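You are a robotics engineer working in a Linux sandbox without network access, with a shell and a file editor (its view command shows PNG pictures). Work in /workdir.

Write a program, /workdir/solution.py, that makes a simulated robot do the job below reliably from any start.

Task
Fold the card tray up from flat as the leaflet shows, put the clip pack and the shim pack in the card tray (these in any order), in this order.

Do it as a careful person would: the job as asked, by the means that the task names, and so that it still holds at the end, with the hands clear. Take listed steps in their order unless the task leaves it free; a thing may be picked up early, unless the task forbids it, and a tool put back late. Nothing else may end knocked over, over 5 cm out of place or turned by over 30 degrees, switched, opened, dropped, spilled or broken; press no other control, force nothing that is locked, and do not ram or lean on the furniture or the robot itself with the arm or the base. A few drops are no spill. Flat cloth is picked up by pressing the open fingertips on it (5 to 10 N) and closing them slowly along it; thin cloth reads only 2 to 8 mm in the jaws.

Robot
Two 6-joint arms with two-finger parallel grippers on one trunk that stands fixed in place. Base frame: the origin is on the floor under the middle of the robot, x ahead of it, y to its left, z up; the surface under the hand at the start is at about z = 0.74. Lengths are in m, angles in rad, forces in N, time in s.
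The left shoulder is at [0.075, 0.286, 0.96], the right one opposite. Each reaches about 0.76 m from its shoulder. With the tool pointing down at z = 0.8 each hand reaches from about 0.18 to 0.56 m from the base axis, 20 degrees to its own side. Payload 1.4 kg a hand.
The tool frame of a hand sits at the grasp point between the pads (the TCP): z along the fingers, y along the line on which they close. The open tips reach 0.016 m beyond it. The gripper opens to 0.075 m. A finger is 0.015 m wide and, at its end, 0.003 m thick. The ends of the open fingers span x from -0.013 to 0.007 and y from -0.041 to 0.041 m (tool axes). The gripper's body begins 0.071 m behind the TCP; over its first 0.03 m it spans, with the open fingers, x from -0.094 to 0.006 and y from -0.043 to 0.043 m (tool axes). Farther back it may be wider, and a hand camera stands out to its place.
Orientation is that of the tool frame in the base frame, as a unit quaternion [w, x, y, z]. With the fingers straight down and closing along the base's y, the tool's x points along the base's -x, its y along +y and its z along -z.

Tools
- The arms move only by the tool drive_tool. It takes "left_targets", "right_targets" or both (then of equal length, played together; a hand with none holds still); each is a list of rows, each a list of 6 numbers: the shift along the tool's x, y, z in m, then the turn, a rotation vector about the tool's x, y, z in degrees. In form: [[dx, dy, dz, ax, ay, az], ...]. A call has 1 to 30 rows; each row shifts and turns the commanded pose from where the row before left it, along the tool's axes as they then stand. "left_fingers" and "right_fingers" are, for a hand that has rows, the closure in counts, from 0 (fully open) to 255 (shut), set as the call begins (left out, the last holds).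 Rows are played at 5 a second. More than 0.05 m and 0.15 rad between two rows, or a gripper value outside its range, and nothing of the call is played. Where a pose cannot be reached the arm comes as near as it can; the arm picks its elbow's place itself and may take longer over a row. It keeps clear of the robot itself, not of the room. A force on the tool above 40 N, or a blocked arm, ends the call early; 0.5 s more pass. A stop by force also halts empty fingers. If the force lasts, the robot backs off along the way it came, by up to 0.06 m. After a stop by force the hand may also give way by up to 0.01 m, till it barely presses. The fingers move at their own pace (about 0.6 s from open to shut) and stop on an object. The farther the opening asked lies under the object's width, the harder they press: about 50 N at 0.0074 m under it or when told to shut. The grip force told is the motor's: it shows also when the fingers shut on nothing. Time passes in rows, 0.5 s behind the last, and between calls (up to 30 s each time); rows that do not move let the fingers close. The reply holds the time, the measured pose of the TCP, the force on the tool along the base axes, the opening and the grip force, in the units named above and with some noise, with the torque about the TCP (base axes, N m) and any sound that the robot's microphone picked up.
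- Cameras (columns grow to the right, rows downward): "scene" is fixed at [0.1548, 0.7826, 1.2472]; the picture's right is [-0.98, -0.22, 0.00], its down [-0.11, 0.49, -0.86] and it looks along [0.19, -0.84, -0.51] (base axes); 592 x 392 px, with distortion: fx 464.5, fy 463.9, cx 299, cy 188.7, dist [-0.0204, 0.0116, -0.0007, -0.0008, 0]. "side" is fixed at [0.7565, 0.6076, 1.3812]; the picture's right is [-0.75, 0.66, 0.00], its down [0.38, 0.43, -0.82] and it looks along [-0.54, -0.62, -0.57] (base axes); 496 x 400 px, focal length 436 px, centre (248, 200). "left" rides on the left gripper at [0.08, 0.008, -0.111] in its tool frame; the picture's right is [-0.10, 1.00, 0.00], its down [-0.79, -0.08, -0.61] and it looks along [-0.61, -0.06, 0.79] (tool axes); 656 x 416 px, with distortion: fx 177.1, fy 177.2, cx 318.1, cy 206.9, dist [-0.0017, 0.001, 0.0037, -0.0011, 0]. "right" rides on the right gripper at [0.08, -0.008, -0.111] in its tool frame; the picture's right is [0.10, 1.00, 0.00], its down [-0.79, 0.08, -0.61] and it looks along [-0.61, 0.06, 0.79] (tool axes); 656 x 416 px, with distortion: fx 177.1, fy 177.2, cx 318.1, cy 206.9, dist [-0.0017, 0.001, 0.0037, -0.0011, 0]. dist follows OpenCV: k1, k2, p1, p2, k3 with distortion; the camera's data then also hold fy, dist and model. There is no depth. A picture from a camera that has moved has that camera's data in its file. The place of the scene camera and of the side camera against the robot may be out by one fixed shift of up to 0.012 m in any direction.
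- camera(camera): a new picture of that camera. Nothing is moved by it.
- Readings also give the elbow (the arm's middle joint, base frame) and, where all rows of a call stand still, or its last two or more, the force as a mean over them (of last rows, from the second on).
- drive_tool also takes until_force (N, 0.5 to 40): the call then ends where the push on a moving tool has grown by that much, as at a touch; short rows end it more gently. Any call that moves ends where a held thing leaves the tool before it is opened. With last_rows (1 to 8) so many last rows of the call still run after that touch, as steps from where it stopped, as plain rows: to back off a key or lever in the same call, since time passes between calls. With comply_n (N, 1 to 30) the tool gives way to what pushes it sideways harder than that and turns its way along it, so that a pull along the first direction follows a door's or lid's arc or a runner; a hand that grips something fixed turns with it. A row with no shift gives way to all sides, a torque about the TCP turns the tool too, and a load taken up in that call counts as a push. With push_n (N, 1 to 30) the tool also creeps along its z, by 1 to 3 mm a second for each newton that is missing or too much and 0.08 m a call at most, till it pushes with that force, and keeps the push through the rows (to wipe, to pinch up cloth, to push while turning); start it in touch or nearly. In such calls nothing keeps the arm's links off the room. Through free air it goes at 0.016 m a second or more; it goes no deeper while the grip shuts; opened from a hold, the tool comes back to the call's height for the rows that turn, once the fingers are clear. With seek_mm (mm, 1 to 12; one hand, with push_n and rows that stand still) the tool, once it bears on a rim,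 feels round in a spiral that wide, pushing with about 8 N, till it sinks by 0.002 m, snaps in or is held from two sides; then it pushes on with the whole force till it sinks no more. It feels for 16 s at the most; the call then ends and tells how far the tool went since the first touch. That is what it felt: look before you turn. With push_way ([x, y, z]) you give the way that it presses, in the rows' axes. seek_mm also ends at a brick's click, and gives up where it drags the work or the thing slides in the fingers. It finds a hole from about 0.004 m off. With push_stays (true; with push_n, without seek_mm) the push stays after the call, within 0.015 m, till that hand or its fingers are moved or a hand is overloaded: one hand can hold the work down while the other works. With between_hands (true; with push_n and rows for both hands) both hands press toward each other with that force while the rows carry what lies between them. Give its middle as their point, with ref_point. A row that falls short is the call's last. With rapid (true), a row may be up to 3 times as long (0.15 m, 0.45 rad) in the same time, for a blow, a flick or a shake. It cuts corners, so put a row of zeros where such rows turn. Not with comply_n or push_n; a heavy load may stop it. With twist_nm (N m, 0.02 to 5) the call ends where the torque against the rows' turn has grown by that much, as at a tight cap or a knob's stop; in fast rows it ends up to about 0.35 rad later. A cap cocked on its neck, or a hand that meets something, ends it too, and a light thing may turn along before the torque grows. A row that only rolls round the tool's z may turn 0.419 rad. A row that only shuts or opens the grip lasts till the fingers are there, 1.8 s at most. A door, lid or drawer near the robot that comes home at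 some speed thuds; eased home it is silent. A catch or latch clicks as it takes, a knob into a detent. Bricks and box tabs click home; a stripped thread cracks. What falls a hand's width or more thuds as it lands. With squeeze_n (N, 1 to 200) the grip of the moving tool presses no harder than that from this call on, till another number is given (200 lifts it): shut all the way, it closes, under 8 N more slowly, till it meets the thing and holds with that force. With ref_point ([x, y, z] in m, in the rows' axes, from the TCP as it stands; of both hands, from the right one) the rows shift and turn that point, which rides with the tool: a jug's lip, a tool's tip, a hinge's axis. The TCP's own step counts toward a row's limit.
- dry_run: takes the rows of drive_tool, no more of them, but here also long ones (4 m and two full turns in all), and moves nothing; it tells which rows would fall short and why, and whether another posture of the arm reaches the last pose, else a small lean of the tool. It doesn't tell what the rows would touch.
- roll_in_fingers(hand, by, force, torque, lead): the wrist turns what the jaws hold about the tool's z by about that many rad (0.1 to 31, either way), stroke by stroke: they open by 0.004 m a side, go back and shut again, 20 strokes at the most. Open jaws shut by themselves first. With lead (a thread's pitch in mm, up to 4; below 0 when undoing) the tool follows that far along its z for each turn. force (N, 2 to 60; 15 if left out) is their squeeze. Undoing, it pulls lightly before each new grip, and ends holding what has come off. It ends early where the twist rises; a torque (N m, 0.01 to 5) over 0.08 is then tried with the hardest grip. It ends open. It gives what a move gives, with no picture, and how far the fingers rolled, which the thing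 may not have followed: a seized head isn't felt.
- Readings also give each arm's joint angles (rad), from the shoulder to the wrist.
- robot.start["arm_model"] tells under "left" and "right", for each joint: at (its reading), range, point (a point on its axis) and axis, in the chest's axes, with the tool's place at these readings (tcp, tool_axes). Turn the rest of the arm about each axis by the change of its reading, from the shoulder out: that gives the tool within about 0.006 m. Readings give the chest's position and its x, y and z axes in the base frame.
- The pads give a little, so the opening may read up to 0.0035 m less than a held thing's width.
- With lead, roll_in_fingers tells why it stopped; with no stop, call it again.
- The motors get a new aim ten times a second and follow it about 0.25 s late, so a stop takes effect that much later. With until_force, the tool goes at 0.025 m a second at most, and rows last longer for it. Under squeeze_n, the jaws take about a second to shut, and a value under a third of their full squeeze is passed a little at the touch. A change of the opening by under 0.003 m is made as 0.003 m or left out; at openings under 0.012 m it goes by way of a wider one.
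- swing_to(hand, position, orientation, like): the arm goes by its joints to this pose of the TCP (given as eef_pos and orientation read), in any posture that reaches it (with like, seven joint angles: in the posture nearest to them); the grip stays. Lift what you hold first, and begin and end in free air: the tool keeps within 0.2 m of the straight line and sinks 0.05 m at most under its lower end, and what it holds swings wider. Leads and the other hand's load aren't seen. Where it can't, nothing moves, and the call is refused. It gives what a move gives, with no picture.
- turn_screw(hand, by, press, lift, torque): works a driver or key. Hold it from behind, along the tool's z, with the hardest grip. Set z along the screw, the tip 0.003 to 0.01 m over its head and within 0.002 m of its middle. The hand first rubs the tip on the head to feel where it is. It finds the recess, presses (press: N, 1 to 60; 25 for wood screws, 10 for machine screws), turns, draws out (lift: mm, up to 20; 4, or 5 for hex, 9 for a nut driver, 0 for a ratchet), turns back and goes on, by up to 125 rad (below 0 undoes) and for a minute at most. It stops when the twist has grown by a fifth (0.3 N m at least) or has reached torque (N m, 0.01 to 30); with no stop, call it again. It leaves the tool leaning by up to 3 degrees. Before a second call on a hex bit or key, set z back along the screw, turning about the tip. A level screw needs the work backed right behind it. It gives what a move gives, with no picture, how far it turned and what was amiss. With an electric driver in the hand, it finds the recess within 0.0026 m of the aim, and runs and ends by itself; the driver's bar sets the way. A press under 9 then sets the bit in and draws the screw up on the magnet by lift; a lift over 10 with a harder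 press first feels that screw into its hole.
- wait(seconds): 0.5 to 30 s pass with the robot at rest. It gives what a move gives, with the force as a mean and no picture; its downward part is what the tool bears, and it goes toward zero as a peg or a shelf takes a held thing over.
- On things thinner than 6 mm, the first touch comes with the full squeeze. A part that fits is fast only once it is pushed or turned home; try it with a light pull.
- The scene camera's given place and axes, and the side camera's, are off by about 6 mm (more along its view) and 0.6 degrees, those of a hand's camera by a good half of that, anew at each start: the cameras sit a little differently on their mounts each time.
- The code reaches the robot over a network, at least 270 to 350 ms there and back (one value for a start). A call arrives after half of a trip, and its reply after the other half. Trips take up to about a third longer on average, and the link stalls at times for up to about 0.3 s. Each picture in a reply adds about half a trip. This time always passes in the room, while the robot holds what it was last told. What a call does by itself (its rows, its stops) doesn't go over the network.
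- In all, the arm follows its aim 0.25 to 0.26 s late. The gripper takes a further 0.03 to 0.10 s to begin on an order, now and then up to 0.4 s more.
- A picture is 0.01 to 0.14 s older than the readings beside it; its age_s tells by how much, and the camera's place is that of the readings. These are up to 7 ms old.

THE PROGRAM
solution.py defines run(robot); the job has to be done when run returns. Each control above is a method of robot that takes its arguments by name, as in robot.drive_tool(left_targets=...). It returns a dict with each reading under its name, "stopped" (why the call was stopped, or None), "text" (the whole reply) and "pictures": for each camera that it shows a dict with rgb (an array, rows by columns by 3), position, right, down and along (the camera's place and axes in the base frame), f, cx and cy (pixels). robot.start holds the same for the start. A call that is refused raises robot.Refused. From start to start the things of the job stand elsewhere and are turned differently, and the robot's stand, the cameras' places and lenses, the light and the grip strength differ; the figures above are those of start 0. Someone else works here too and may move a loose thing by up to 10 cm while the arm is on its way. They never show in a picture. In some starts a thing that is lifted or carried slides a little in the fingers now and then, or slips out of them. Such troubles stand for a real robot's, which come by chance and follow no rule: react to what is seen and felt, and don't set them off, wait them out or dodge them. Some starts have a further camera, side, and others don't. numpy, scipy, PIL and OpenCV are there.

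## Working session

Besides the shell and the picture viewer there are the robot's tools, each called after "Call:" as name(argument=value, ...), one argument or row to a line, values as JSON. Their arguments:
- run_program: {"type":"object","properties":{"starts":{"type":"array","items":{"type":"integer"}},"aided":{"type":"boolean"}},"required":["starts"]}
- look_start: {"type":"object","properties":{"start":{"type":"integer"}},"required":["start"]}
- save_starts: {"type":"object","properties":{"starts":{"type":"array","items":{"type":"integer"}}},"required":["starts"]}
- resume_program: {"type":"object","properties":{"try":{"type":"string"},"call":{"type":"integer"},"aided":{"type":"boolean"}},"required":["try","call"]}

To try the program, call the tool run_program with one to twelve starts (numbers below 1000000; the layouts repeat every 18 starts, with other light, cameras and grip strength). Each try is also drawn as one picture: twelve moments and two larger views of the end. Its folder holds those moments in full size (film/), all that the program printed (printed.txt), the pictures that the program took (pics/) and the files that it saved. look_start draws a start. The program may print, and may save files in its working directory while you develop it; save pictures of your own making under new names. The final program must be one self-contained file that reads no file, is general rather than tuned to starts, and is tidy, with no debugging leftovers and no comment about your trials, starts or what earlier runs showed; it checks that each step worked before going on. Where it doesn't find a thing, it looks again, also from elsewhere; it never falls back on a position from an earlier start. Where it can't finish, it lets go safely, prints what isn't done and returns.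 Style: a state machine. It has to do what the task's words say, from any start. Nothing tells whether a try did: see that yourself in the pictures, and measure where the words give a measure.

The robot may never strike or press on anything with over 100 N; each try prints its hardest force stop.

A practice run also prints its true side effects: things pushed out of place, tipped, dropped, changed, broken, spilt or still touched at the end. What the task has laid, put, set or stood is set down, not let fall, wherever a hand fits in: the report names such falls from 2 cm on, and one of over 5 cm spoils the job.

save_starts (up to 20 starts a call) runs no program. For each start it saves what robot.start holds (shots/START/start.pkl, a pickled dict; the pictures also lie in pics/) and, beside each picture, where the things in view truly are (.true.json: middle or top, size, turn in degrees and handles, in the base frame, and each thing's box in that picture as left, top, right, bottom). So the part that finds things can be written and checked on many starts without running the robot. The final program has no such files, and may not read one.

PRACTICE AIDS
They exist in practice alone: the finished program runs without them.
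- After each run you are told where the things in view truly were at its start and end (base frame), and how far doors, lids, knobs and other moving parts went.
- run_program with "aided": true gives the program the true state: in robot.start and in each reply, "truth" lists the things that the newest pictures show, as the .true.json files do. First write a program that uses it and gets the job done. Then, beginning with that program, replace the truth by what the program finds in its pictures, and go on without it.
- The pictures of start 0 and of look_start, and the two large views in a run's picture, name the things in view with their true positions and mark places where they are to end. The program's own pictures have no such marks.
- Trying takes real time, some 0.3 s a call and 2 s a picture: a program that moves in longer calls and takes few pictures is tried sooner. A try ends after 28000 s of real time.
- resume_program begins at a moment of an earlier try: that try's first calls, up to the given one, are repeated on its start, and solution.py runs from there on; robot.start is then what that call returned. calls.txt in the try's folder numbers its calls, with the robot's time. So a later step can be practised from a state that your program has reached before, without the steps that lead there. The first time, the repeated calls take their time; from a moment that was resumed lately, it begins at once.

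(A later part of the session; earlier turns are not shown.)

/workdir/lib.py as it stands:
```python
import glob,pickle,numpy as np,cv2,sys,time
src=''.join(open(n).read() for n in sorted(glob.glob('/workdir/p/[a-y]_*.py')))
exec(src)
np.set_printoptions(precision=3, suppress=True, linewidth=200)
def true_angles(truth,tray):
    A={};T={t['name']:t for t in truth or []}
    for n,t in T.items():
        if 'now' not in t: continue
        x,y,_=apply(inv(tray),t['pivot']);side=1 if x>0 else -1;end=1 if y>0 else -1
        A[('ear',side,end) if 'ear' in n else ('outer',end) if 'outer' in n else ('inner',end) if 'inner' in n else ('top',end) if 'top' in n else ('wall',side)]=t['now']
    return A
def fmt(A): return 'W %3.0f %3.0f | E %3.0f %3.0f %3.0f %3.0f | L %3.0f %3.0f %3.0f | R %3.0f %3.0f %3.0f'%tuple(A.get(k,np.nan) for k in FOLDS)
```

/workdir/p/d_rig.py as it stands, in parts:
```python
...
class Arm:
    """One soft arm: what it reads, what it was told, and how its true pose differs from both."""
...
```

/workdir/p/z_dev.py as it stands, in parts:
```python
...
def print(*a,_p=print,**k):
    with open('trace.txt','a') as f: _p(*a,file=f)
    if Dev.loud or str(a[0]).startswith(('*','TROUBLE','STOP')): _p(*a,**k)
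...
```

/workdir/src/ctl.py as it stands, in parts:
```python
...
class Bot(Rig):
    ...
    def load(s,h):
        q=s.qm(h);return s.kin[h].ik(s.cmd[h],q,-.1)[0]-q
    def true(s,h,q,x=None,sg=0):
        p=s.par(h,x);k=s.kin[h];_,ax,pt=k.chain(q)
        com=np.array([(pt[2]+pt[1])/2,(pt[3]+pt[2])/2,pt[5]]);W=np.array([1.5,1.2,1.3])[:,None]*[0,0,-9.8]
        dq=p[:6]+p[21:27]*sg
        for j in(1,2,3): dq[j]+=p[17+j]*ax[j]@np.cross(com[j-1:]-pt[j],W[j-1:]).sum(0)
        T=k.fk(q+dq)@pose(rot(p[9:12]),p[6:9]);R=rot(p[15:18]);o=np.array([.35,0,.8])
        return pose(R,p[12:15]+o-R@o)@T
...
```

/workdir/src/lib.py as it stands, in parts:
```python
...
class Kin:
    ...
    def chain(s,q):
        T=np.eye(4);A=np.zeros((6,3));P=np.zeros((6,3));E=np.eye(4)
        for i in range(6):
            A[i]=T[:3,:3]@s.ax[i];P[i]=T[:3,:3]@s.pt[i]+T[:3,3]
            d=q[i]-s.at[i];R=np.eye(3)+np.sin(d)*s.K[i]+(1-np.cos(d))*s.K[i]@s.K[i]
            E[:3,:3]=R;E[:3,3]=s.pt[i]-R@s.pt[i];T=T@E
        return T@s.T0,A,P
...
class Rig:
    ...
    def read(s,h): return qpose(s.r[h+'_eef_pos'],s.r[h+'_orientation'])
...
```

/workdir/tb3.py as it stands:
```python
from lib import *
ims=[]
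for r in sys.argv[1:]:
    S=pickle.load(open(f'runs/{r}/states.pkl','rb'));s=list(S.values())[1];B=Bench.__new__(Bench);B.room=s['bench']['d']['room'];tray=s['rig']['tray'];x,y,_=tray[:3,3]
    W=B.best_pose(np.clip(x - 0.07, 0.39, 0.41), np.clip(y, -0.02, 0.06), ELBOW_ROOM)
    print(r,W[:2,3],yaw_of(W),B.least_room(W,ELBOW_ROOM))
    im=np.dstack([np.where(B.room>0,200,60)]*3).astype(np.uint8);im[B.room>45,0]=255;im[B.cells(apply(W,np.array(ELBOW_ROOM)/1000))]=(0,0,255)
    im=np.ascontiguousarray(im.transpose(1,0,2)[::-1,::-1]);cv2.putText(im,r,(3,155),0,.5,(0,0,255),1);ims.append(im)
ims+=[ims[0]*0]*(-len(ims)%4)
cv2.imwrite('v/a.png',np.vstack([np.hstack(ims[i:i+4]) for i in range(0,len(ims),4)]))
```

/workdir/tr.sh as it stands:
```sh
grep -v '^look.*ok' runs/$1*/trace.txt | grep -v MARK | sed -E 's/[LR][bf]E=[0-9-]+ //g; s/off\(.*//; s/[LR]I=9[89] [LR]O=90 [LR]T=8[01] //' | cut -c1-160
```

```bash
cd /workdir; bash tr.sh 077_start41 | grep -vE '^(up|lift[0-9]|swept|ear|beside)' | cut -c1-140 | sed -n 11,75p; python3 tb3.py 077_start41; ls runs/077_start41/film;  grep -E '^(430|476) ' runs/077_start41/calls.txt
```

```text
down (397 -89 737 30) T(544 -250 740 4 1) 30 r p(-29 -535 4) e(-2 1 4) F(-2 1 4) w54.2 |  tray(267 202 36) 
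open (397 -89 737 30) T(544 -250 740 5 0) 31 r p(-28 -535 5) e(-1 1 4) F(-2 0 2) w68.2 |  tray(267 202 36) 
M 110 W 0 0 E 0 0 0 0 L 0 0 0 R 0 0 0 <- T W 0 0 E 0 0 0 0 L 0 0 0 R 0 0 0 tray(404 53 6) 
pinch 120 r p(-103 -71 -5) e(-6 -5 -2) F(-1 -1 26) w59.8 |  tray(400 52 6) 
M 134 W 4 0 E 1 0 0 0 L 0 0 0 R 0 0 0 <- T W 8 0 E 0 0 0 0 L 0 0 0 R 0 0 0 tray(405 53 7) 
pinch 145 r p(-103 -71 -5) e(-6 -5 -3) F(-1 -2 28) w60.8 | f=8 tray(401 52 7) 
M 160 W 30 0 E 0 0 0 0 L 0 0 0 R 0 0 0 <- T W 29 0 E 0 0 0 0 L 0 0 0 R 0 0 0 tray(401 52 7) 
M 192 W 87 0 E 0 0 0 0 L 0 0 0 R 0 0 0 <- T W 82 0 E -4 -4 0 0 L 0 0 0 R 0 0 0 tray(403 53 8) 
pinch 203 l p(93 68 -10) e(-4 2 -8) F(2 -2 23) w65.7 | f=82 tray(404 53 8) 
M 216 W 83 1 E 0 1 0 0 L 0 0 0 R 0 0 0 <- T W 82 3 E -4 -4 0 0 L 0 0 0 R 0 0 0 tray(388 47 9) 
M 238 W 88 1 E 0 0 2 0 L 0 0 0 R 0 0 0 <- T W 82 3 E -4 -4 0 0 L 0 0 0 R 0 0 0 tray(399 50 9) 
pinch 249 l p(93 66 -11) e(-4 0 -9) F(2 -2 24) w64.2 | b=3 f=82 tray(400 51 8) 
M 263 W 89 7 E 0 0 0 0 L 0 0 0 R 0 0 0 <- T W 82 10 E -4 -4 0 0 L 0 0 0 R 0 0 0 tray(398 50 9) 
pinch 274 l p(93 69 -10) e(-4 3 -8) F(0 -1 23) w60.5 | b=10 f=82 tray(397 50 9) 
M 289 W 89 24 E 0 0 2 0 L 0 0 0 R 0 0 0 <- T W 82 28 E -4 -4 0 0 L 0 0 0 R 0 0 0 tray(397 49 9) 
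M 322 W 89 83 E 0 0 0 0 L 0 0 0 R 0 0 0 <- T W 82 84 E -4 -4 -7 -7 L 0 0 0 R 0 0 0 tray(394 50 11) 
M 344 W 88 83 E 0 0 0 0 L 0 0 0 R 0 0 0 <- T W 82 83 E -4 -4 -7 -7 L 0 0 0 R 0 0 0 tray(398 50 9) 
M 376 W 80 78 E 79 0 76 0 L 0 0 0 R 0 0 0 <- T W 79 78 E 78 -4 74 -7 L 0 0 0 R 0 0 0 tray(398 50 9) 
M 408 W 78 81 E 79 77 75 75 L 0 0 0 R 0 0 0 <- T W 77 79 E 78 76 74 74 L 0 0 0 R 0 0 0 tray(398 50 9) 
pinch 422 l p(-8 204 -6) e(-2 6 -3) F(3 -1 16) w67.9 | b=79 f=77 tray(398 50 9) 
lift 425 l p(-6 202 10) e(-0 5 -3) F(-1 4 18) w62.9 | LI=23 LT=8 b=79 f=77 tray(398 50 9) 
STOP 430 stopped in row 5 (left hand): the arm was blocked; the commanded pose is now the measured one
  ! 430 the left forearm leant on something, up to 11 N
TROUBLE lift flap: stopped in row 5 (left hand): the arm was blocked; the commanded pose is now the measured one
M 446 W 78 81 E 79 77 75 75 L 0 1 6 R 0 0 0 <- T W 77 79 E 78 76 74 73 L 0 0 8 R 0 0 0 tray(400 44 10) 
M 468 W 78 80 E 64 64 72 74 L 0 1 7 R 0 0 0 <- T W 77 79 E 61 63 71 73 L 0 0 8 R 0 0 0 tray(404 48 7) 
STOP 476 stopped in row 6 (left hand): the arm was blocked; the commanded pose is now the measured one
  ! 476 the left forearm leant on something, up to 30 N
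TROUBLE lift flap: stopped in row 6 (left hand): the arm was blocked; the commanded pose is now the measured one
M 492 W 78 81 E 61 65 72 74 L 0 0 7 R 0 0 0 <- T W 77 79 E 61 63 71 73 L 0 0 8 R 0 0 0 tray(406 41 7) 
p0 502 l p(-1 203 15) e(5 12 -2) F(3 7 2) w49.9 | LI=10 LO=2 b=79 f=77 tray(407 41 7) 
p1 503 l p(-6 132 111) e(0 5 -5) F(1 1 -3) w50.2 | LI=18 LO=56 LT=9 b=76 f=75 tray(407 41 7) 
M 516 W 77 77 E 76 64 75 74 L 23 3 11 R 0 0 0 <- T W 75 76 E 78 63 74 73 L 24 1 10 R 0 0 0 tray(407 41 7) 
  ! 525 the left forearm leant on something, up to 5 N
roll 526 l p(-10 213 37) e(-4 0 -2) F(2 2 -3) w16.4 | LI=10 LO=25 b=76 f=75 tray(407 41 7) 
roll 527 l p(-6 193 54) e(-0 3 -2) F(2 2 -2) w29.5 | LI=12 LO=38 LT=3 b=76 f=75 tray(407 41 7) 
roll 528 l p(-5 159 66) e(1 3 -2) F(3 3 -1) w29.5 | LI=13 LO=59 LT=4 b=76 f=75 tray(407 41 7) 
roll 529 l p(-4 123 75) e(2 0 -0) F(4 1 -2) w29.5 | LI=13 LO=83 LT=4 b=76 f=75 tray(407 41 7) 
roll 530 l p(-5 105 74) e(1 -1 -0) F(3 3 -1) w29.5 | LI=15 LO=92 LT=8 b=75 f=75 tray(407 41 7) 
roll 531 l p(-6 96 69) e(0 -3 0) F(0 2 2) w36.6 | LI=22 LO=95 LT=24 b=76 f=75 tray(407 41 7) 
roll 532 l p(-6 96 63) e(0 -3 -1) F(-3 3 5) w39.7 | LI=22 LO=94 LT=42 b=75 f=75 tray(407 41 7) 
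roll 533 l p(-6 92 63) e(0 5 -4) F(-3 4 2) w60.5 | LI=21 LO=94 LT=46 b=75 f=75 tray(407 41 7) 
r1 533 l p(-6 92 63) e(0 5 -4) F(-3 4 2) w60.5 | LI=21 LO=94 LT=46 b=75 f=75 tray(407 41 7) 
grip 540 r p(-60 -61 27) e(6 1 3) F(-4 -1 0) w1.9 | LI=20 LO=90 LT=48 b=75 f=92 tray(411 32 7) 
grip 547 r p(69 -62 24) e(2 -0 -0) F(9 2 0) w2.2 | LI=19 LO=90 LT=47 b=90 f=87 tray(414 30 8) 
roll 549 l p(-7 79 55) e(-1 -4 -2) F(-4 4 2) w60.5 | LI=21 LO=90 LT=70 b=90 f=87 tray(414 30 8) 
roll 550 l p(-6 81 40) e(0 -4 -5) F(-3 4 3) w56.7 | LI=21 LO=90 LT=91 b=90 f=87 tray(414 30 8) 
roll 551 l p(-5 85 28) e(1 -2 -3) F(0 0 4) w48.7 | LI=28 LO=90 LT=100 b=90 f=86 tray(414 30 8) 
roll 552 l p(-6 91 22) e(0 -2 -2) F(0 -1 5) w35.0 | LI=46 LO=90 LT=100 b=90 f=86 tray(414 29 8) 
r2 552 l p(-6 91 22) e(0 -2 -2) F(0 -1 5) w35.0 | LI=46 LO=90 LT=100 b=90 f=86 tray(414 29 8) 
shut 553 l p(-5 104 20) e(1 0 1) F(5 -2 6) w8.4 | LI=111 LO=90 LT=69 b=90 f=85 tray(414 29 8) 
  ! 555 heard: click, click
slide 555 l p(-6 104 16) e(-0 -1 -0) F(0 -1 10) w9.3 | LI=100 LO=90 LT=80 b=90 f=87 tray(414 29 8) 
M 570 W 91 91 E 92 64 79 73 L 97 80 98 R 0 0 0 <- T W 88 90 E 90 63 90 73 L 90 80 99 R 0 0 0 tray(414 29 8) 
M 592 W 94 93 E 100 59 91 64 L 91 75 99 R 0 0 0 <- T W 88 91 E 90 59 90 62 L 90 84 95 R 0 0 0 tray(397 74 4) 
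M 614 W 93 93 E 95 59 105 58 L 91 76 98 R 0 0 0 <- T W 88 91 E 90 59 90 57 L 90 84 95 R 0 0 0 tray(396 79 3) 
M 636 W 94 93 E 91 59 105 57 L 91 78 99 R 0 0 0 <- T W 88 91 E 90 59 90 57 L 90 84 95 R 0 0 0 tray(393 82 2) 
M 658 W 94 92 E 91 59 105 57 L 91 78 98 R 0 0 0 <- T W 88 91 E 90 59 90 56 L 90 85 95 R 0 0 0 tray(392 84 2) 
M 680 W 93 93 E 95 59 105 52 L 91 77 98 R 0 0 0 <- T W 88 91 E 90 59 90 52 L 90 85 95 R 0 0 0 tray(393 86 1) 
M 702 W 93 93 E 93 60 105 53 L 91 76 100 R 0 0 0 <- T W 88 91 E 90 59 90 52 L 90 85 94 R 0 0 0 tray(393 86 1) 
M 724 W 93 93 E 95 60 97 51 L 91 77 98 R 0 0 0 <- T W 88 91 E 90 59 90 51 L 90 85 94 R 0 0 0 tray(393 85 0) 
M 746 W 93 93 E 91 60 101 51 L 91 78 98 R 0 0 0 <- T W 88 91 E 90 59 90 51 L 90 86 94 R 0 0 0 tray(394 83 2) 
M 768 W 93 93 E 95 60 105 51 L 91 78 99 R 0 0 0 <- T W 88 91 E 90 59 90 51 L 90 86 94 R 0 0 0 tray(393 85 0) 
M 790 W 94 93 E 91 60 101 50 L 91 77 99 R 0 0 0 <- T W 88 91 E 90 59 90 51 L 90 86 94 R 0 0 0 tray(394 84 2) 
M 812 W 93 93 E 93 59 105 51 L 91 76 100 R 0 0 0 <- T W 88 91 E 90 59 90 51 L 90 86 94 R 0 0 0 tray(392 86 1) 
077_start41 [0.39 0.06] 7.0 4.775
00_0s.png
01_66s.png
02_111s.png
03_225s.png
04_449s.png
05_702s.png
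06_867s.png
07_1190s.png
08_1629s.png
09_2118s.png
10_2348s.png
11_2616s.png
430 976.3 s drive_tool
476 1073.7 s drive_tool
```

```bash
cd /workdir; python3 - <<'P'
from lib import *
import json
st=pickle.load(open('shots/5/start.pkl','rb'));A=Arm('left',st)
L=pickle.load(open('runs/077_start41/log.pkl','rb'))['log']
for e in L:
    if e['kind']=='drive_tool' and e['n'] in (429,430,475,476,500,501,524,525,526):
        r=e['r'];A.read(r);_,ax,pts=A.kin.chain(A.q);print(e['n'],np.array(r['left_eef_pos']),(pts[2:]*1000).round().astype(int).tolist(),A.q)
for e in L:
    if e['kind']=='cam' and e.get('truth'):
        t=[t for t in e['truth'] if t['name']=='leaflet']
        if t: print(e['n'],t[0]);break
for f in glob.glob('shots/5/pics/*.true.json'):
    j=json.load(open(f));j=j if isinstance(j,list) else j.get('things',j)
    print(f,[t for t in j if 'leaflet' in str(t)][:1])
P
```

```text
429 [0.345 0.314 0.824] [[200, 361, 1188], [372, 437, 1021], [397, 448, 941], [367, 408, 922]] [-0.414  0.526  2.012  0.771  0.814 -0.403]
430 [0.339 0.306 0.787] [[220, 368, 1174], [370, 432, 981], [393, 442, 901], [362, 402, 883]] [-0.403  0.623  2.06   0.64   0.803 -0.384]
475 [0.36  0.309 0.818] [[214, 361, 1180], [392, 431, 1015], [416, 440, 936], [385, 402, 917]] [-0.376  0.584  1.94   0.784  0.813 -0.408]
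476 [0.359 0.305 0.784] [[234, 368, 1165], [393, 430, 979], [417, 439, 899], [386, 400, 882]] [-0.372  0.683  1.954  0.684  0.803 -0.392]
500 [0.36  0.298 0.776] [[236, 365, 1164], [389, 421, 972], [416, 431, 893], [384, 393, 874]] [-0.353  0.686  1.99   0.609  0.797 -0.364]
501 [0.362 0.297 0.764] [[242, 365, 1159], [389, 418, 961], [417, 428, 883], [385, 391, 863]] [-0.346  0.715  1.999  0.554  0.796 -0.359]
524 [0.358 0.316 0.841] [[201, 358, 1189], [389, 436, 1040], [413, 446, 960], [383, 408, 941]] [-0.393  0.524  1.919  0.864  0.828 -0.41 ]
525 [0.359 0.278 0.767] [[239, 354, 1165], [385, 398, 964], [417, 408, 887], [384, 372, 865]] [-0.294  0.683  2.046  0.503  0.8   -0.279]
526 [0.361 0.271 0.787] [[227, 346, 1175], [386, 390, 985], [419, 399, 908], [386, 365, 886]] [-0.27   0.617  2.051  0.539  0.797 -0.245]
3 {'name': 'leaflet', 'centre': [0.468, 0.488, 0.873], 'size': [0.42, 0.193, 0.265], 'yaw': -39.0, 'tilt': 0, 'foot_top_z': [0.74, 1.005]}
shots/5/pics/000_side.true.json []
shots/5/pics/000_scene.true.json []
shots/5/pics/000_right.true.json []
shots/5/pics/000_left.true.json []
```

View /workdir/runs/077_start41/film/06_867s.png

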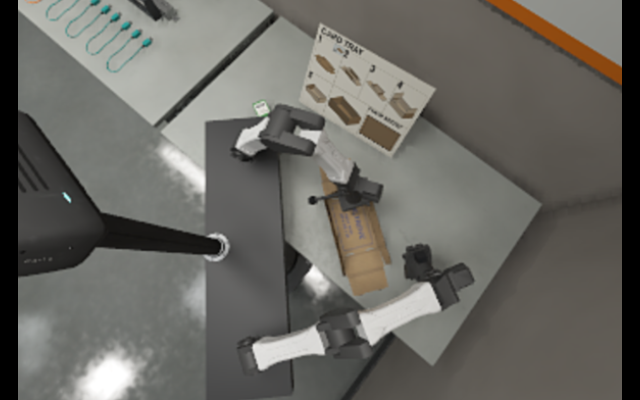

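```bash
cd /workdir; bash tr.sh 077_start41 | cut -c1-140 | tail -n 42 | sed -E 's/LI=9[0-9] LO=90 LT=8[0-9] //'; cat p/e_eyes.py | sed -n 95,170p
```

```text
M 680 W 93 93 E 95 59 105 52 L 91 77 98 R 0 0 0 <- T W 88 91 E 90 59 90 52 L 90 85 95 R 0 0 0 tray(393 86 1) 
M 702 W 93 93 E 93 60 105 53 L 91 76 100 R 0 0 0 <- T W 88 91 E 90 59 90 52 L 90 85 94 R 0 0 0 tray(393 86 1) 
M 724 W 93 93 E 95 60 97 51 L 91 77 98 R 0 0 0 <- T W 88 91 E 90 59 90 51 L 90 85 94 R 0 0 0 tray(393 85 0) 
M 746 W 93 93 E 91 60 101 51 L 91 78 98 R 0 0 0 <- T W 88 91 E 90 59 90 51 L 90 86 94 R 0 0 0 tray(394 83 2) 
M 768 W 93 93 E 95 60 105 51 L 91 78 99 R 0 0 0 <- T W 88 91 E 90 59 90 51 L 90 86 94 R 0 0 0 tray(393 85 0) 
M 790 W 94 93 E 91 60 101 50 L 91 77 99 R 0 0 0 <- T W 88 91 E 90 59 90 51 L 90 86 94 R 0 0 0 tray(394 84 2) 
M 812 W 93 93 E 93 59 105 51 L 91 76 100 R 0 0 0 <- T W 88 91 E 90 59 90 51 L 90 86 94 R 0 0 0 tray(392 86 1) 
M 834 W 94 93 E 89 60 105 52 L 91 77 99 R 0 0 0 <- T W 88 91 E 90 59 90 51 L 90 86 94 R 0 0 0 tray(393 85 2) 
M 856 W 93 93 E 91 60 105 51 L 91 77 99 R 0 0 0 <- T W 88 91 E 90 59 90 51 L 90 86 93 R 0 0 0 tray(394 81 2) 
M 878 W 94 93 E 89 59 105 50 L 91 77 98 R 0 0 0 <- T W 88 91 E 90 59 90 50 L 90 86 93 R 0 0 0 tray(392 85 1) 
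M 900 W 94 93 E 93 60 104 51 L 91 78 98 R 0 0 0 <- T W 88 91 E 90 59 90 50 L 90 86 93 R 0 0 0 tray(392 84 2) 
M 922 W 93 93 E 92 60 105 50 L 91 77 98 R 0 0 0 <- T W 88 91 E 90 59 90 50 L 90 86 93 R 0 0 0 tray(394 85 2) 
M 944 W 93 93 E 92 60 95 51 L 91 76 98 R 0 0 0 <- T W 88 91 E 90 59 90 50 L 90 86 93 R 0 0 0 tray(395 81 2) 
M 966 W 94 93 E 91 59 105 50 L 91 78 98 R 0 0 0 <- T W 88 91 E 90 59 90 50 L 90 87 93 R 0 0 0 tray(392 84 0) 
swept 977 r p(70 -70 28) e(-1 -3 1) F(-6 -4 1) w74.7 | b=91 f=88 tray(392 84 0) 
ear 978 r p(58 -72 19) e(-5 -5 -8) F(6 1 -3) w42.8 | b=91 f=88 tray(392 84 0) 
M 992 W 95 92 E 91 59 105 79 L 91 79 98 R 0 0 0 <- T W 89 91 E 90 59 90 78 L 90 87 93 R 0 0 0 tray(392 84 0) 
pinch 1007 r p(-3 -203 -4) e(3 -6 -1) F(-4 -0 20) w69.1 | b=91 f=88 tray(392 85 0) 
lift 1010 r p(-3 -200 13) e(3 -2 -2) F(-4 -5 22) w62.3 | RI=23 RT=7 b=91 f=88 tray(392 86 0) 
p0 1017 r p(-2 -198 15) e(4 -7 -2) F(3 -3 1) w49.9 | RI=11 RO=2 b=91 f=88 tray(392 86 0) 
p1 1018 r p(-7 -126 111) e(-1 1 -5) F(1 -1 -3) w49.9 | RI=9 RT=21 b=90 f=88 tray(392 86 0) 
M 1031 W 94 91 E 91 60 105 79 L 91 79 98 R 5 7 13 <- T W 88 90 E 90 61 90 78 L 90 87 93 R 0 21 9 tray(392 86 0) 
p0 1042 r p(-4 -193 16) e(2 -2 -2) F(4 -2 1) w49.9 | RI=9 RT=21 b=90 f=88 tray(391 86 0) 
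p1 1043 r p(-8 -126 111) e(-2 1 -5) F(1 -1 -2) w49.9 | RI=10 RT=21 b=90 f=88 tray(391 86 0) 
M 1056 W 94 91 E 91 62 105 80 L 91 78 98 R 1 7 24 <- T W 88 90 E 90 61 90 78 L 90 87 93 R 0 21 10 tray(391 87 0) 
p0 1067 r p(-5 -198 15) e(1 -7 -2) F(3 -3 -1) w49.6 | RI=10 RT=21 b=90 f=88 tray(390 88 0) 
p1 1068 r p(-6 -125 118) e(0 1 2) F(0 -1 -3) w49.6 | RI=10 RT=21 b=90 f=88 tray(390 88 0) 
M 1081 W 94 91 E 92 60 105 78 L 91 78 98 R 1 15 17 <- T W 88 90 E 90 61 90 78 L 90 87 93 R 0 21 10 tray(390 88 0) 
p0 1092 r p(-4 -194 16) e(2 -3 -2) F(3 -0 -1) w49.9 | RI=10 RT=21 b=90 f=88 tray(390 89 0) 
p1 1093 r p(-5 -126 115) e(1 0 -1) F(-0 -1 -2) w49.9 | RI=10 RT=21 b=90 f=88 tray(390 89 0) 
M 1106 W 94 91 E 93 62 105 79 L 91 78 98 R 1 7 25 <- T W 88 90 E 90 61 90 78 L 90 87 93 R 0 21 10 tray(390 89 0) 
p0 1117 r p(-5 -192 16) e(1 -1 -1) F(1 -1 -0) w49.9 | RI=10 RT=21 b=90 f=88 tray(389 91 -1) 
p1 1118 r p(-9 -129 111) e(-3 -2 -5) F(-0 -1 -2) w49.9 | RI=10 RT=21 b=90 f=88 tray(389 91 -1) 
M 1131 W 95 91 E 91 61 104 78 L 91 79 98 R 1 6 24 <- T W 88 90 E 90 61 90 78 L 90 87 93 R 0 21 10 tray(389 91 -1) 
p0 1142 r p(-8 -191 16) e(-2 -0 -1) F(3 -1 -1) w49.9 | RI=10 RT=21 b=90 f=88 tray(389 92 -1) 
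p1 1143 r p(-5 -128 116) e(1 -1 0) F(-0 -0 -2) w49.9 | RI=10 RT=22 b=90 f=88 tray(389 92 -1) 
M 1156 W 94 91 E 89 61 105 79 L 91 79 98 R 1 7 24 <- T W 88 90 E 90 61 90 78 L 90 87 93 R 0 22 10 tray(389 92 -1) 
p0 1167 r p(-5 -198 15) e(1 -7 -2) F(1 -2 0) w49.6 | RI=10 RT=22 b=90 f=88 tray(388 93 -1) 
p1 1168 r p(-8 -129 116) e(-2 -3 -0) F(-1 -2 -2) w49.6 | RI=10 RT=22 b=90 f=88 tray(388 93 -1) 
M 1181 W 94 91 E 88 61 105 80 L 91 79 98 R 1 7 25 <- T W 88 90 E 90 61 90 78 L 90 87 93 R 0 22 10 tray(388 93 -1) 
* Not done: the tray is not folded; the clip pack is not in the tray; the shim pack is not in the tray.
cpu 197
    def by_shape(self, view, T):
        """Slide and turn the model of the folded tray to where it suits the picture; None if nowhere."""
        parts, coarse, fine = slabs(self.angles), Likeness(view, 4), Likeness(view)

        def misfit(p, likeness):
            return likeness.misfit(parts, T @ flat_pose(p[0] / 1000, p[1] / 1000, p[2], 0))

        tries = sorted(itertools.product(range(-120, 121, 30), range(-120, 121, 30), range(-45, 46, 15)),
                       key=lambda p: misfit(p, coarse))
        best = min((minimize(misfit, p, args=(fine,), method='Nelder-Mead',
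                             options=dict(initial_simplex=p + np.eye(4, 3) * (12, 12, 6), xatol=0.5, fatol=3))
                    for p in tries[:3] + [(0, 0, 0)]), key=lambda found: found.fun)
        misfit(best.x, fine)
        self.quality = fine.agreement
        return T @ flat_pose(*best.x / (1000, 1000, 1), 0) if fine.agreement > 0.6 else None

    def by_print(self, view, T, wide):
        if wide:
            T = self.by_shape(view, T)
            if T is None:
                return None, None
        rough, step = T, 2
        seen, clear = view.sample(T, grid(62 + 40, 104 + 40, step), np.clip(blur(view.card, 0.7), -0.3, 1.6), view.clear)
        marks, on_card = ink(seen, 7)
        marks = np.minimum(marks, 0.6) * on_card * (clear > 0.99)
        wanted = ink(shrink(self.blank[BASE_PATCH], step), 7)[0]
        T = T @ match(marks - blur(marks, 4), wanted - blur(wanted, 4), np.arange(-16, 17, 2), step)[1]
        seen, clear = view.sample(T, BASE_GRID, view.card, view.clear * (1 - view.coloured()))
        mask = self.open_floor(T) * ink(seen, 11)[1] * (clear > 0.99)
        T, self.quality, information = align(view, T, self.blank[BASE_PATCH], [2, 2, 1.5, 1, 1], mask, (0.01, 0.04))
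        self.area = mask.mean()
        if self.quality > 0.7 and mask.mean() > 0.12:
            return T, information
        if wide and self.loaded:
            return rough, np.diag(np.array([0.006, 0.006, 0.05, 0.2, 0.2, 0.04]) ** -2)
        return None, None

    def open_floor(self, T):
        """The part of the base that no raised panel hides from the camera."""
        eye = inv(T)[:3, 3]
        mask = np.ones(BASE_GRID.shape[:2], np.uint8)
        for name, corners in panels(self.angles).items():
            if name != 'base' and corners[:, 2].max() < eye[2] - 0.01:
                shadow = eye + (corners - eye) * eye[2] / (eye[2] - corners[:, 2:])
                cv2.fillPoly(mask, [np.round((shadow - BASE_GRID[0, 0])[:, :2] * 1000).astype(np.int32)], 0)
        return cv2.erode(mask, disc(7))

    def measure(self, views):
        """Fit the folds' angles to pictures in which the tray's pose is known."""
        likenesses, belief = [Likeness(view) for view in views], dict(self.angles)

        def misfit(angles):
            parts = slabs(angles)
            return (sum(likeness.misfit(parts, likeness.view.tray) for likeness in likenesses)
                    + 0.05 * sum(abs(angles[key] - belief[key]) for key in FOLDS))

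        def choose(keys, options):
            trials = [{**self.angles, **dict(zip(keys, option))} for option in options]
            self.angles.update(min([self.angles] + trials, key=misfit))

        for side in (NEAR, FAR):
            choose([('wall', side), ('ear', side, 1), ('ear', side, -1)],
                   [(wall, 0, 0) for wall in range(0, 97, 6)]
                   + list(itertools.product(range(66, 97, 8), (0, 40, 78), (0, 40, 78))))
        for end in (1, -1):
            choose([(part, end) for part in FLAP], FLAP_SHAPES)
        for step in (8, 4, 2, 1):
            for key in FOLDS:
                choose([key], [(max(0, self.angles[key] + change),) for change in (-step, step)])
```

```bash
cd /workdir && wc -l p/*.py && cat p/g_job.py
```

```text
  172 p/a_geom.py
   78 p/b_tray.py
  169 p/c_vis.py
  302 p/d_rig.py
  165 p/e_eyes.py
  121 p/e_packs.py
  341 p/f_ops.py
  189 p/f_porter.py
  288 p/g_job.py
   89 p/z_dev.py
 1914 total
# ---------------------------------------------------------------- the job

# Poses (x, y, z, yaw, lean) of the left hand, mirrored for the right one.
SURVEY_POSES = ((330, 170, 935, 0, 0), (400, 200, 920, -25, 0), (380, 330, 925, -50, 20), (300, 330, 935, 35, 0))
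SEARCH_POSES = ((440, 220, 900, -50, 0), (400, 350, 900, 20, 0), (250, 450, 940, 70, 0))
# Room that the blank and the hands need round the tray, as boxes of (lowest X, highest X, half length).
WORK_ROOM = ((-145, 145, 185), (-85, 85, 255), (-35, 55, 310))
# Points round the tray that have to lie over free bench top: for the fingertips, and for the hands behind them.
ELBOW_ROOM = [(x, s * y, 0) for s in (1, -1) for x, y in ((-10, 265), (70, 290))]
PATIENCE = dict(survey=8, search=6, inspect=90, decide=120, recover=14, centre=24, calibrate=3, park=5,
                tip_wall=9, raise_wall=6, fold_ears=5, lift_flap=7, roll_end=5, stow=10)


class Job:
    """The state machine. A state is a method's name and its arguments; the method gives the next state."""

    def __init__(self, robot):
        self.rig = Rig(robot)
        self.eyes = Eyes(self.rig)
        self.hands = Hands(self.rig, self.eyes)
        self.packs = {pack.name: pack for pack in the_packs()}
        self.porter = Porter(self.rig, self.eyes, list(self.packs.values()))
        self.fixed_cameras = [name for name in robot.start['pictures'] if name not in HANDS]
        self.visits = collections.Counter()
        self.work = None
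        self.calibrated = self.begun = self.troubled = False
        self.clicks, self.tipped = {1: 0, -1: 0}, {1: False, -1: False}
        self.state = ('survey',)

    def run(self):
        while self.state != ('done',):
            name, *arguments = self.state
            mark('%s%d' % (name, Dev.n))
            self.visits[self.state] += 1
            if self.visits[self.state] > PATIENCE[name]:
                return self.give_up()
            try:
                self.state = getattr(self, name)(*arguments)
            except Trouble as trouble:
                print('TROUBLE %s: %s' % (name.replace('_', ' '), trouble))
                self.state = ('recover',)
        self.hands.rest(*HANDS)
        print('* The tray is folded and both packs are in it.')

    # ---- what is known

    def locked(self, end):
        """Whether an end stands upright by itself after its tabs clicked, or after it was pressed home twice."""
        return self.eyes.angles['outer', end] > 78 and (self.clicks[end] > 1 or self.visits['roll_end', end] > 1)

    def curl(self, end):
        return self.eyes.angles['top', end] + self.eyes.angles['inner', end]

    def take_as_locked(self, end):
        angles = self.eyes.angles
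        angles.update(zip([(part, end) for part in FLAP], LOCKED))
        for side in (NEAR, FAR):
            angles['ear', side, end] = 90
            angles['wall', side] = min(angles['wall', side], 90)

    def stowed(self, pack):
        if pack.pose is None or not pack.fetched:
            return False
        return inside(1000 * apply(inv(self.rig.tray), pack.outline(pack.pose)), (-78, -114, -10), (78, 114, 55)).all()

    def in_the_way(self, pack, at, margin):
        points = 1000 * apply(inv(self.work), pack.outline(at, margin))
        return any(inside(points, (low, -half, -50), (high, half, 90)).any() for low, high, half in WORK_ROOM)

    def off_centre(self):
        """How far the tray is from the working place; under 1 is as near as dragging brings it."""
        x, y, _, _, _, yaw = to_six(inv(self.work) @ self.rig.tray)
        return max(abs(x) / 0.012, abs(y) / 0.02, abs(yaw) / 0.07)

    def next_fold(self):
        angles = self.eyes.angles
        for side in (NEAR, FAR):
            earless = max(angles['ear', side, end] for end in (1, -1)) < 25
            if angles['wall', side] < 18:
                return 'tip_wall', side
            if angles['wall', side] < (75 if self.visits['raise_wall', side] < 3 else 65) and earless:
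                return 'raise_wall', side
        for end in (1, -1):
            if angles['outer', end] < 35 and self.curl(end) < 45 and min(angles['ear', side, end] for side in (NEAR, FAR)) < 52:
                return 'fold_ears', end
        for end in (1, -1):
            if not self.locked(end):
                return ('lift_flap' if angles['outer', end] < 13 else 'roll_end'), end
        return None

    # ---- states that look

    def look_about(self, poses):
        """Pictures of both hand cameras from these poses and of the fixed ones, searched for the tray."""
        rig, views, seen = self.rig, [], False
        for x, y, z, yaw, lean in poses:
            rig.move({hand: tool((x, s * y, z), -s * yaw, 0, -lean) for hand, s in SIGN.items()}, 40, 0.13, gap=OPEN,
                     frame=BASE, free=True)
            views = views or [rig.view(name) for name in self.fixed_cameras]
            views += [rig.view(hand) for hand in HANDS]
            if seen or not self.eyes.flat() or self.eyes.find(views):
                seen |= any([self.eyes.look(hand, view) for hand, view in zip(HANDS, views[-2:])])
        for pack in self.packs.values():
            pack.find(views)
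            say('%s m%.0f %s' % (pack.name, pack.misfit, pk(pack)))
        return views[len(self.fixed_cameras):], seen

    def survey(self):
        self.rig.loosen(0.05)
        views, seen = self.look_about(SURVEY_POSES if self.visits['survey',] % 2 else SEARCH_POSES)
        if not seen:
            return 'survey',
        if self.work is None:
            x, y, _ = self.rig.tray[:3, 3]
            self.porter.bench = bench = Bench(views, self.rig.tray)
            self.work = bench.best_pose(np.clip(x - 0.07, 0.39, 0.41), np.clip(y, -0.02, 0.06), ELBOW_ROOM)
        return ('inspect' if self.begun else 'decide'),

    def search(self, name):
        self.look_about(SEARCH_POSES if self.visits['search', name] % 2 else SURVEY_POSES)
        return 'decide',

    def inspect(self):
        """See where the tray is, how far it is folded and where the packs are."""
        rig, views, good = self.rig, [], []
        rig.loosen()
        for hand in sorted(HANDS, key=lambda hand: np.allclose(rig.arms[hand].goal, REST[hand])):
            s = SIGN[hand]
            self.hands.rest(OTHER[hand])
            for T, gap in ((tool((-15, s * 60, 100), 0, -s * 8), 0), (tool((0, s * 95, 110), -s * 90, -s * 5), OPEN)):
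                rig.move({hand: T}, 35, 0.13, gap=gap, frame=self.work, free=True)
                views.append(rig.view(hand))
                if self.eyes.look(hand, views[-1]):
                    good.append(views[-1])
        if len(good) < 2:
            return 'survey',
        if self.begun:
            self.eyes.measure(good)
        report(self, good)
        for end in filter(self.locked, (1, -1)):
            self.take_as_locked(end)
        for pack in self.packs.values():
            pack.find(views)
        return 'decide',

    def decide(self):
        fold = self.next_fold()
        for name, pack in self.packs.items():
            if fold and pack.pose is not None and self.visits['park', name] < PATIENCE['park']:
                if self.in_the_way(pack, pack.pose, -12 if self.begun else 0):
                    return 'park', name
        roomy = self.porter.bench.least_room(self.rig.tray, ELBOW_ROOM) > 25
        if self.off_centre() > (3 if not fold else 1.8 if self.calibrated and roomy and not self.troubled else 1.1):
            if self.visits['centre',] < PATIENCE['centre'] and not self.eyes.loaded:
                return 'centre',
        self.troubled = False
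        if not self.calibrated:
            return 'calibrate',
        if fold:
            self.begun = True
            return fold
        for name, pack in self.packs.items():
            if not self.stowed(pack):
                return ('search' if pack.pose is None else 'stow'), name
        return 'done',

    # ---- states that get ready

    def centre(self):
        self.hands.rest(*HANDS)
        self.hands.drag(self.work)
        self.hands.rest(*HANDS)
        return ('inspect' if self.begun else 'decide'),

    def calibrate(self):
        self.hands.rest(*HANDS)
        for hand in HANDS:
            self.hands.calibrate(hand)
        self.calibrated = True
        return 'inspect',

    def park(self, name):
        pack, porter = self.packs[name], self.porter
        self.hands.rest(*HANDS)
        plan = porter.plan(pack, lambda hand: porter.bench_spots(
            hand, pack, lambda spot: not self.in_the_way(pack, spot, 18)))
        if plan and porter.take(plan[0], pack, plan[1]):
            hand, grip, spot = plan
            spot[2, 3] = pack.pose[2, 3]
            porter.carry(hand, pack, spot @ grip)
            porter.set_down(hand, pack, spot @ grip)
            pack.pose = spot
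            pack.find([self.rig.view(hand)])
        self.hands.rest(*HANDS)
        return 'decide',

    # ---- states that fold

    def wall_hand(self, side):
        """The hand that reaches the far wall best, or keeps farthest from the trunk at the near one."""
        lead = self.work[1, 3] if side == FAR else self.work[1, 3] - 0.012 * yaw_of(self.rig.tray)
        return 'left' if lead >= 0 else 'right'

    def tip_wall(self, side):
        hand, flat = self.wall_hand(side), self.eyes.angles['wall', side] < 4
        self.hands.rest(OTHER[hand])
        self.hands.pinch_wall(hand, side, (12, 22) if flat else (14, 28, 42))
        self.eyes.angles['wall', side] = 8 if flat else 28
        return 'inspect',

    def raise_wall(self, side):
        hand = self.wall_hand(side)
        with self.hands.holding(OTHER[hand], *((14, 56, -10, -3) if side == NEAR else (-25, 56, -17, 3))):
            self.hands.raise_wall(hand, side, self.eyes.angles['wall', side], 150)
        self.eyes.angles['wall', side] = 80
        return 'inspect',

    def fold_ears(self, end):
        hand, angles = HAND_AT[end], self.eyes.angles
        with self.hands.holding(OTHER[hand], -5, 45):
            for side in (FAR, NEAR):
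                if angles['ear', side, end] < 52:
                    self.hands.fold_ear(hand, side)
                    angles['ear', side, end] = 76
        return 'inspect',

    def lift_flap(self, end):
        hand, angles = HAND_AT[end], self.eyes.angles
        with self.hands.holding(OTHER[hand], -15, 60):
            if not self.tipped[end] and self.curl(end) < 18:
                self.tipped[end] = any(self.hands.pinch_flap(hand) for _ in range(2))
            if self.tipped[end] or self.curl(end) >= 18:
                self.hands.raise_flap(hand)
                self.tipped[end] = False
                angles.update({('outer', end): 22, ('inner', end): max(9, angles['inner', end])})
        return 'inspect',

    def roll_end(self, end):
        hand = HAND_AT[end]
        self.hands.rest(hand)
        self.hands.hold(OTHER[hand], -15, 60)
        self.clicks[end] += self.hands.roll_end(hand, self.curl(end) > 60)
        self.take_as_locked(end)
        self.hands.rest(hand)
        return 'inspect',

    # ---- states that fill the tray

    def stow(self, name):
        pack, porter, rig = self.packs[name], self.porter, self.rig
        self.hands.rest(*HANDS)
        plan = porter.plan(pack, lambda hand: porter.tray_spots(hand, pack))
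        if plan is None:
            porter.slide(pack)
            return 'decide',
        hand, grip, spot = plan
        if not porter.take(hand, pack, grip):
            return 'decide',
        place = inv(rig.tray) @ spot
        self.eyes.loaded = pack.fetched = True
        porter.carry(hand, pack, spot @ grip)
        self.eyes.look(hand)
        porter.set_down(hand, pack, rig.tray @ place @ grip)
        pack.pose = None
        return 'inspect',

    # ---- states for trouble

    def let_go(self):
        self.porter.put_back()
        for hand in sorted(HANDS, key=lambda hand: -self.rig.arms[hand].now()[2, 3]):
            with contextlib.suppress(Trouble):
                self.hands.withdraw(hand)

    def recover(self):
        self.let_go()
        self.troubled = True
        return ('inspect' if self.calibrated else 'survey'),

    def give_up(self):
        self.let_go()
        open_points = ['the tray is not folded'] if self.work is None or self.next_fold() else []
        open_points += ['the %s is not in the tray' % name for name, pack in self.packs.items() if not self.stowed(pack)]
        print('* Not done: %s.' % '; '.join(open_points or ['the result could not be checked']))


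def run(robot):
    Job(robot).run()
```

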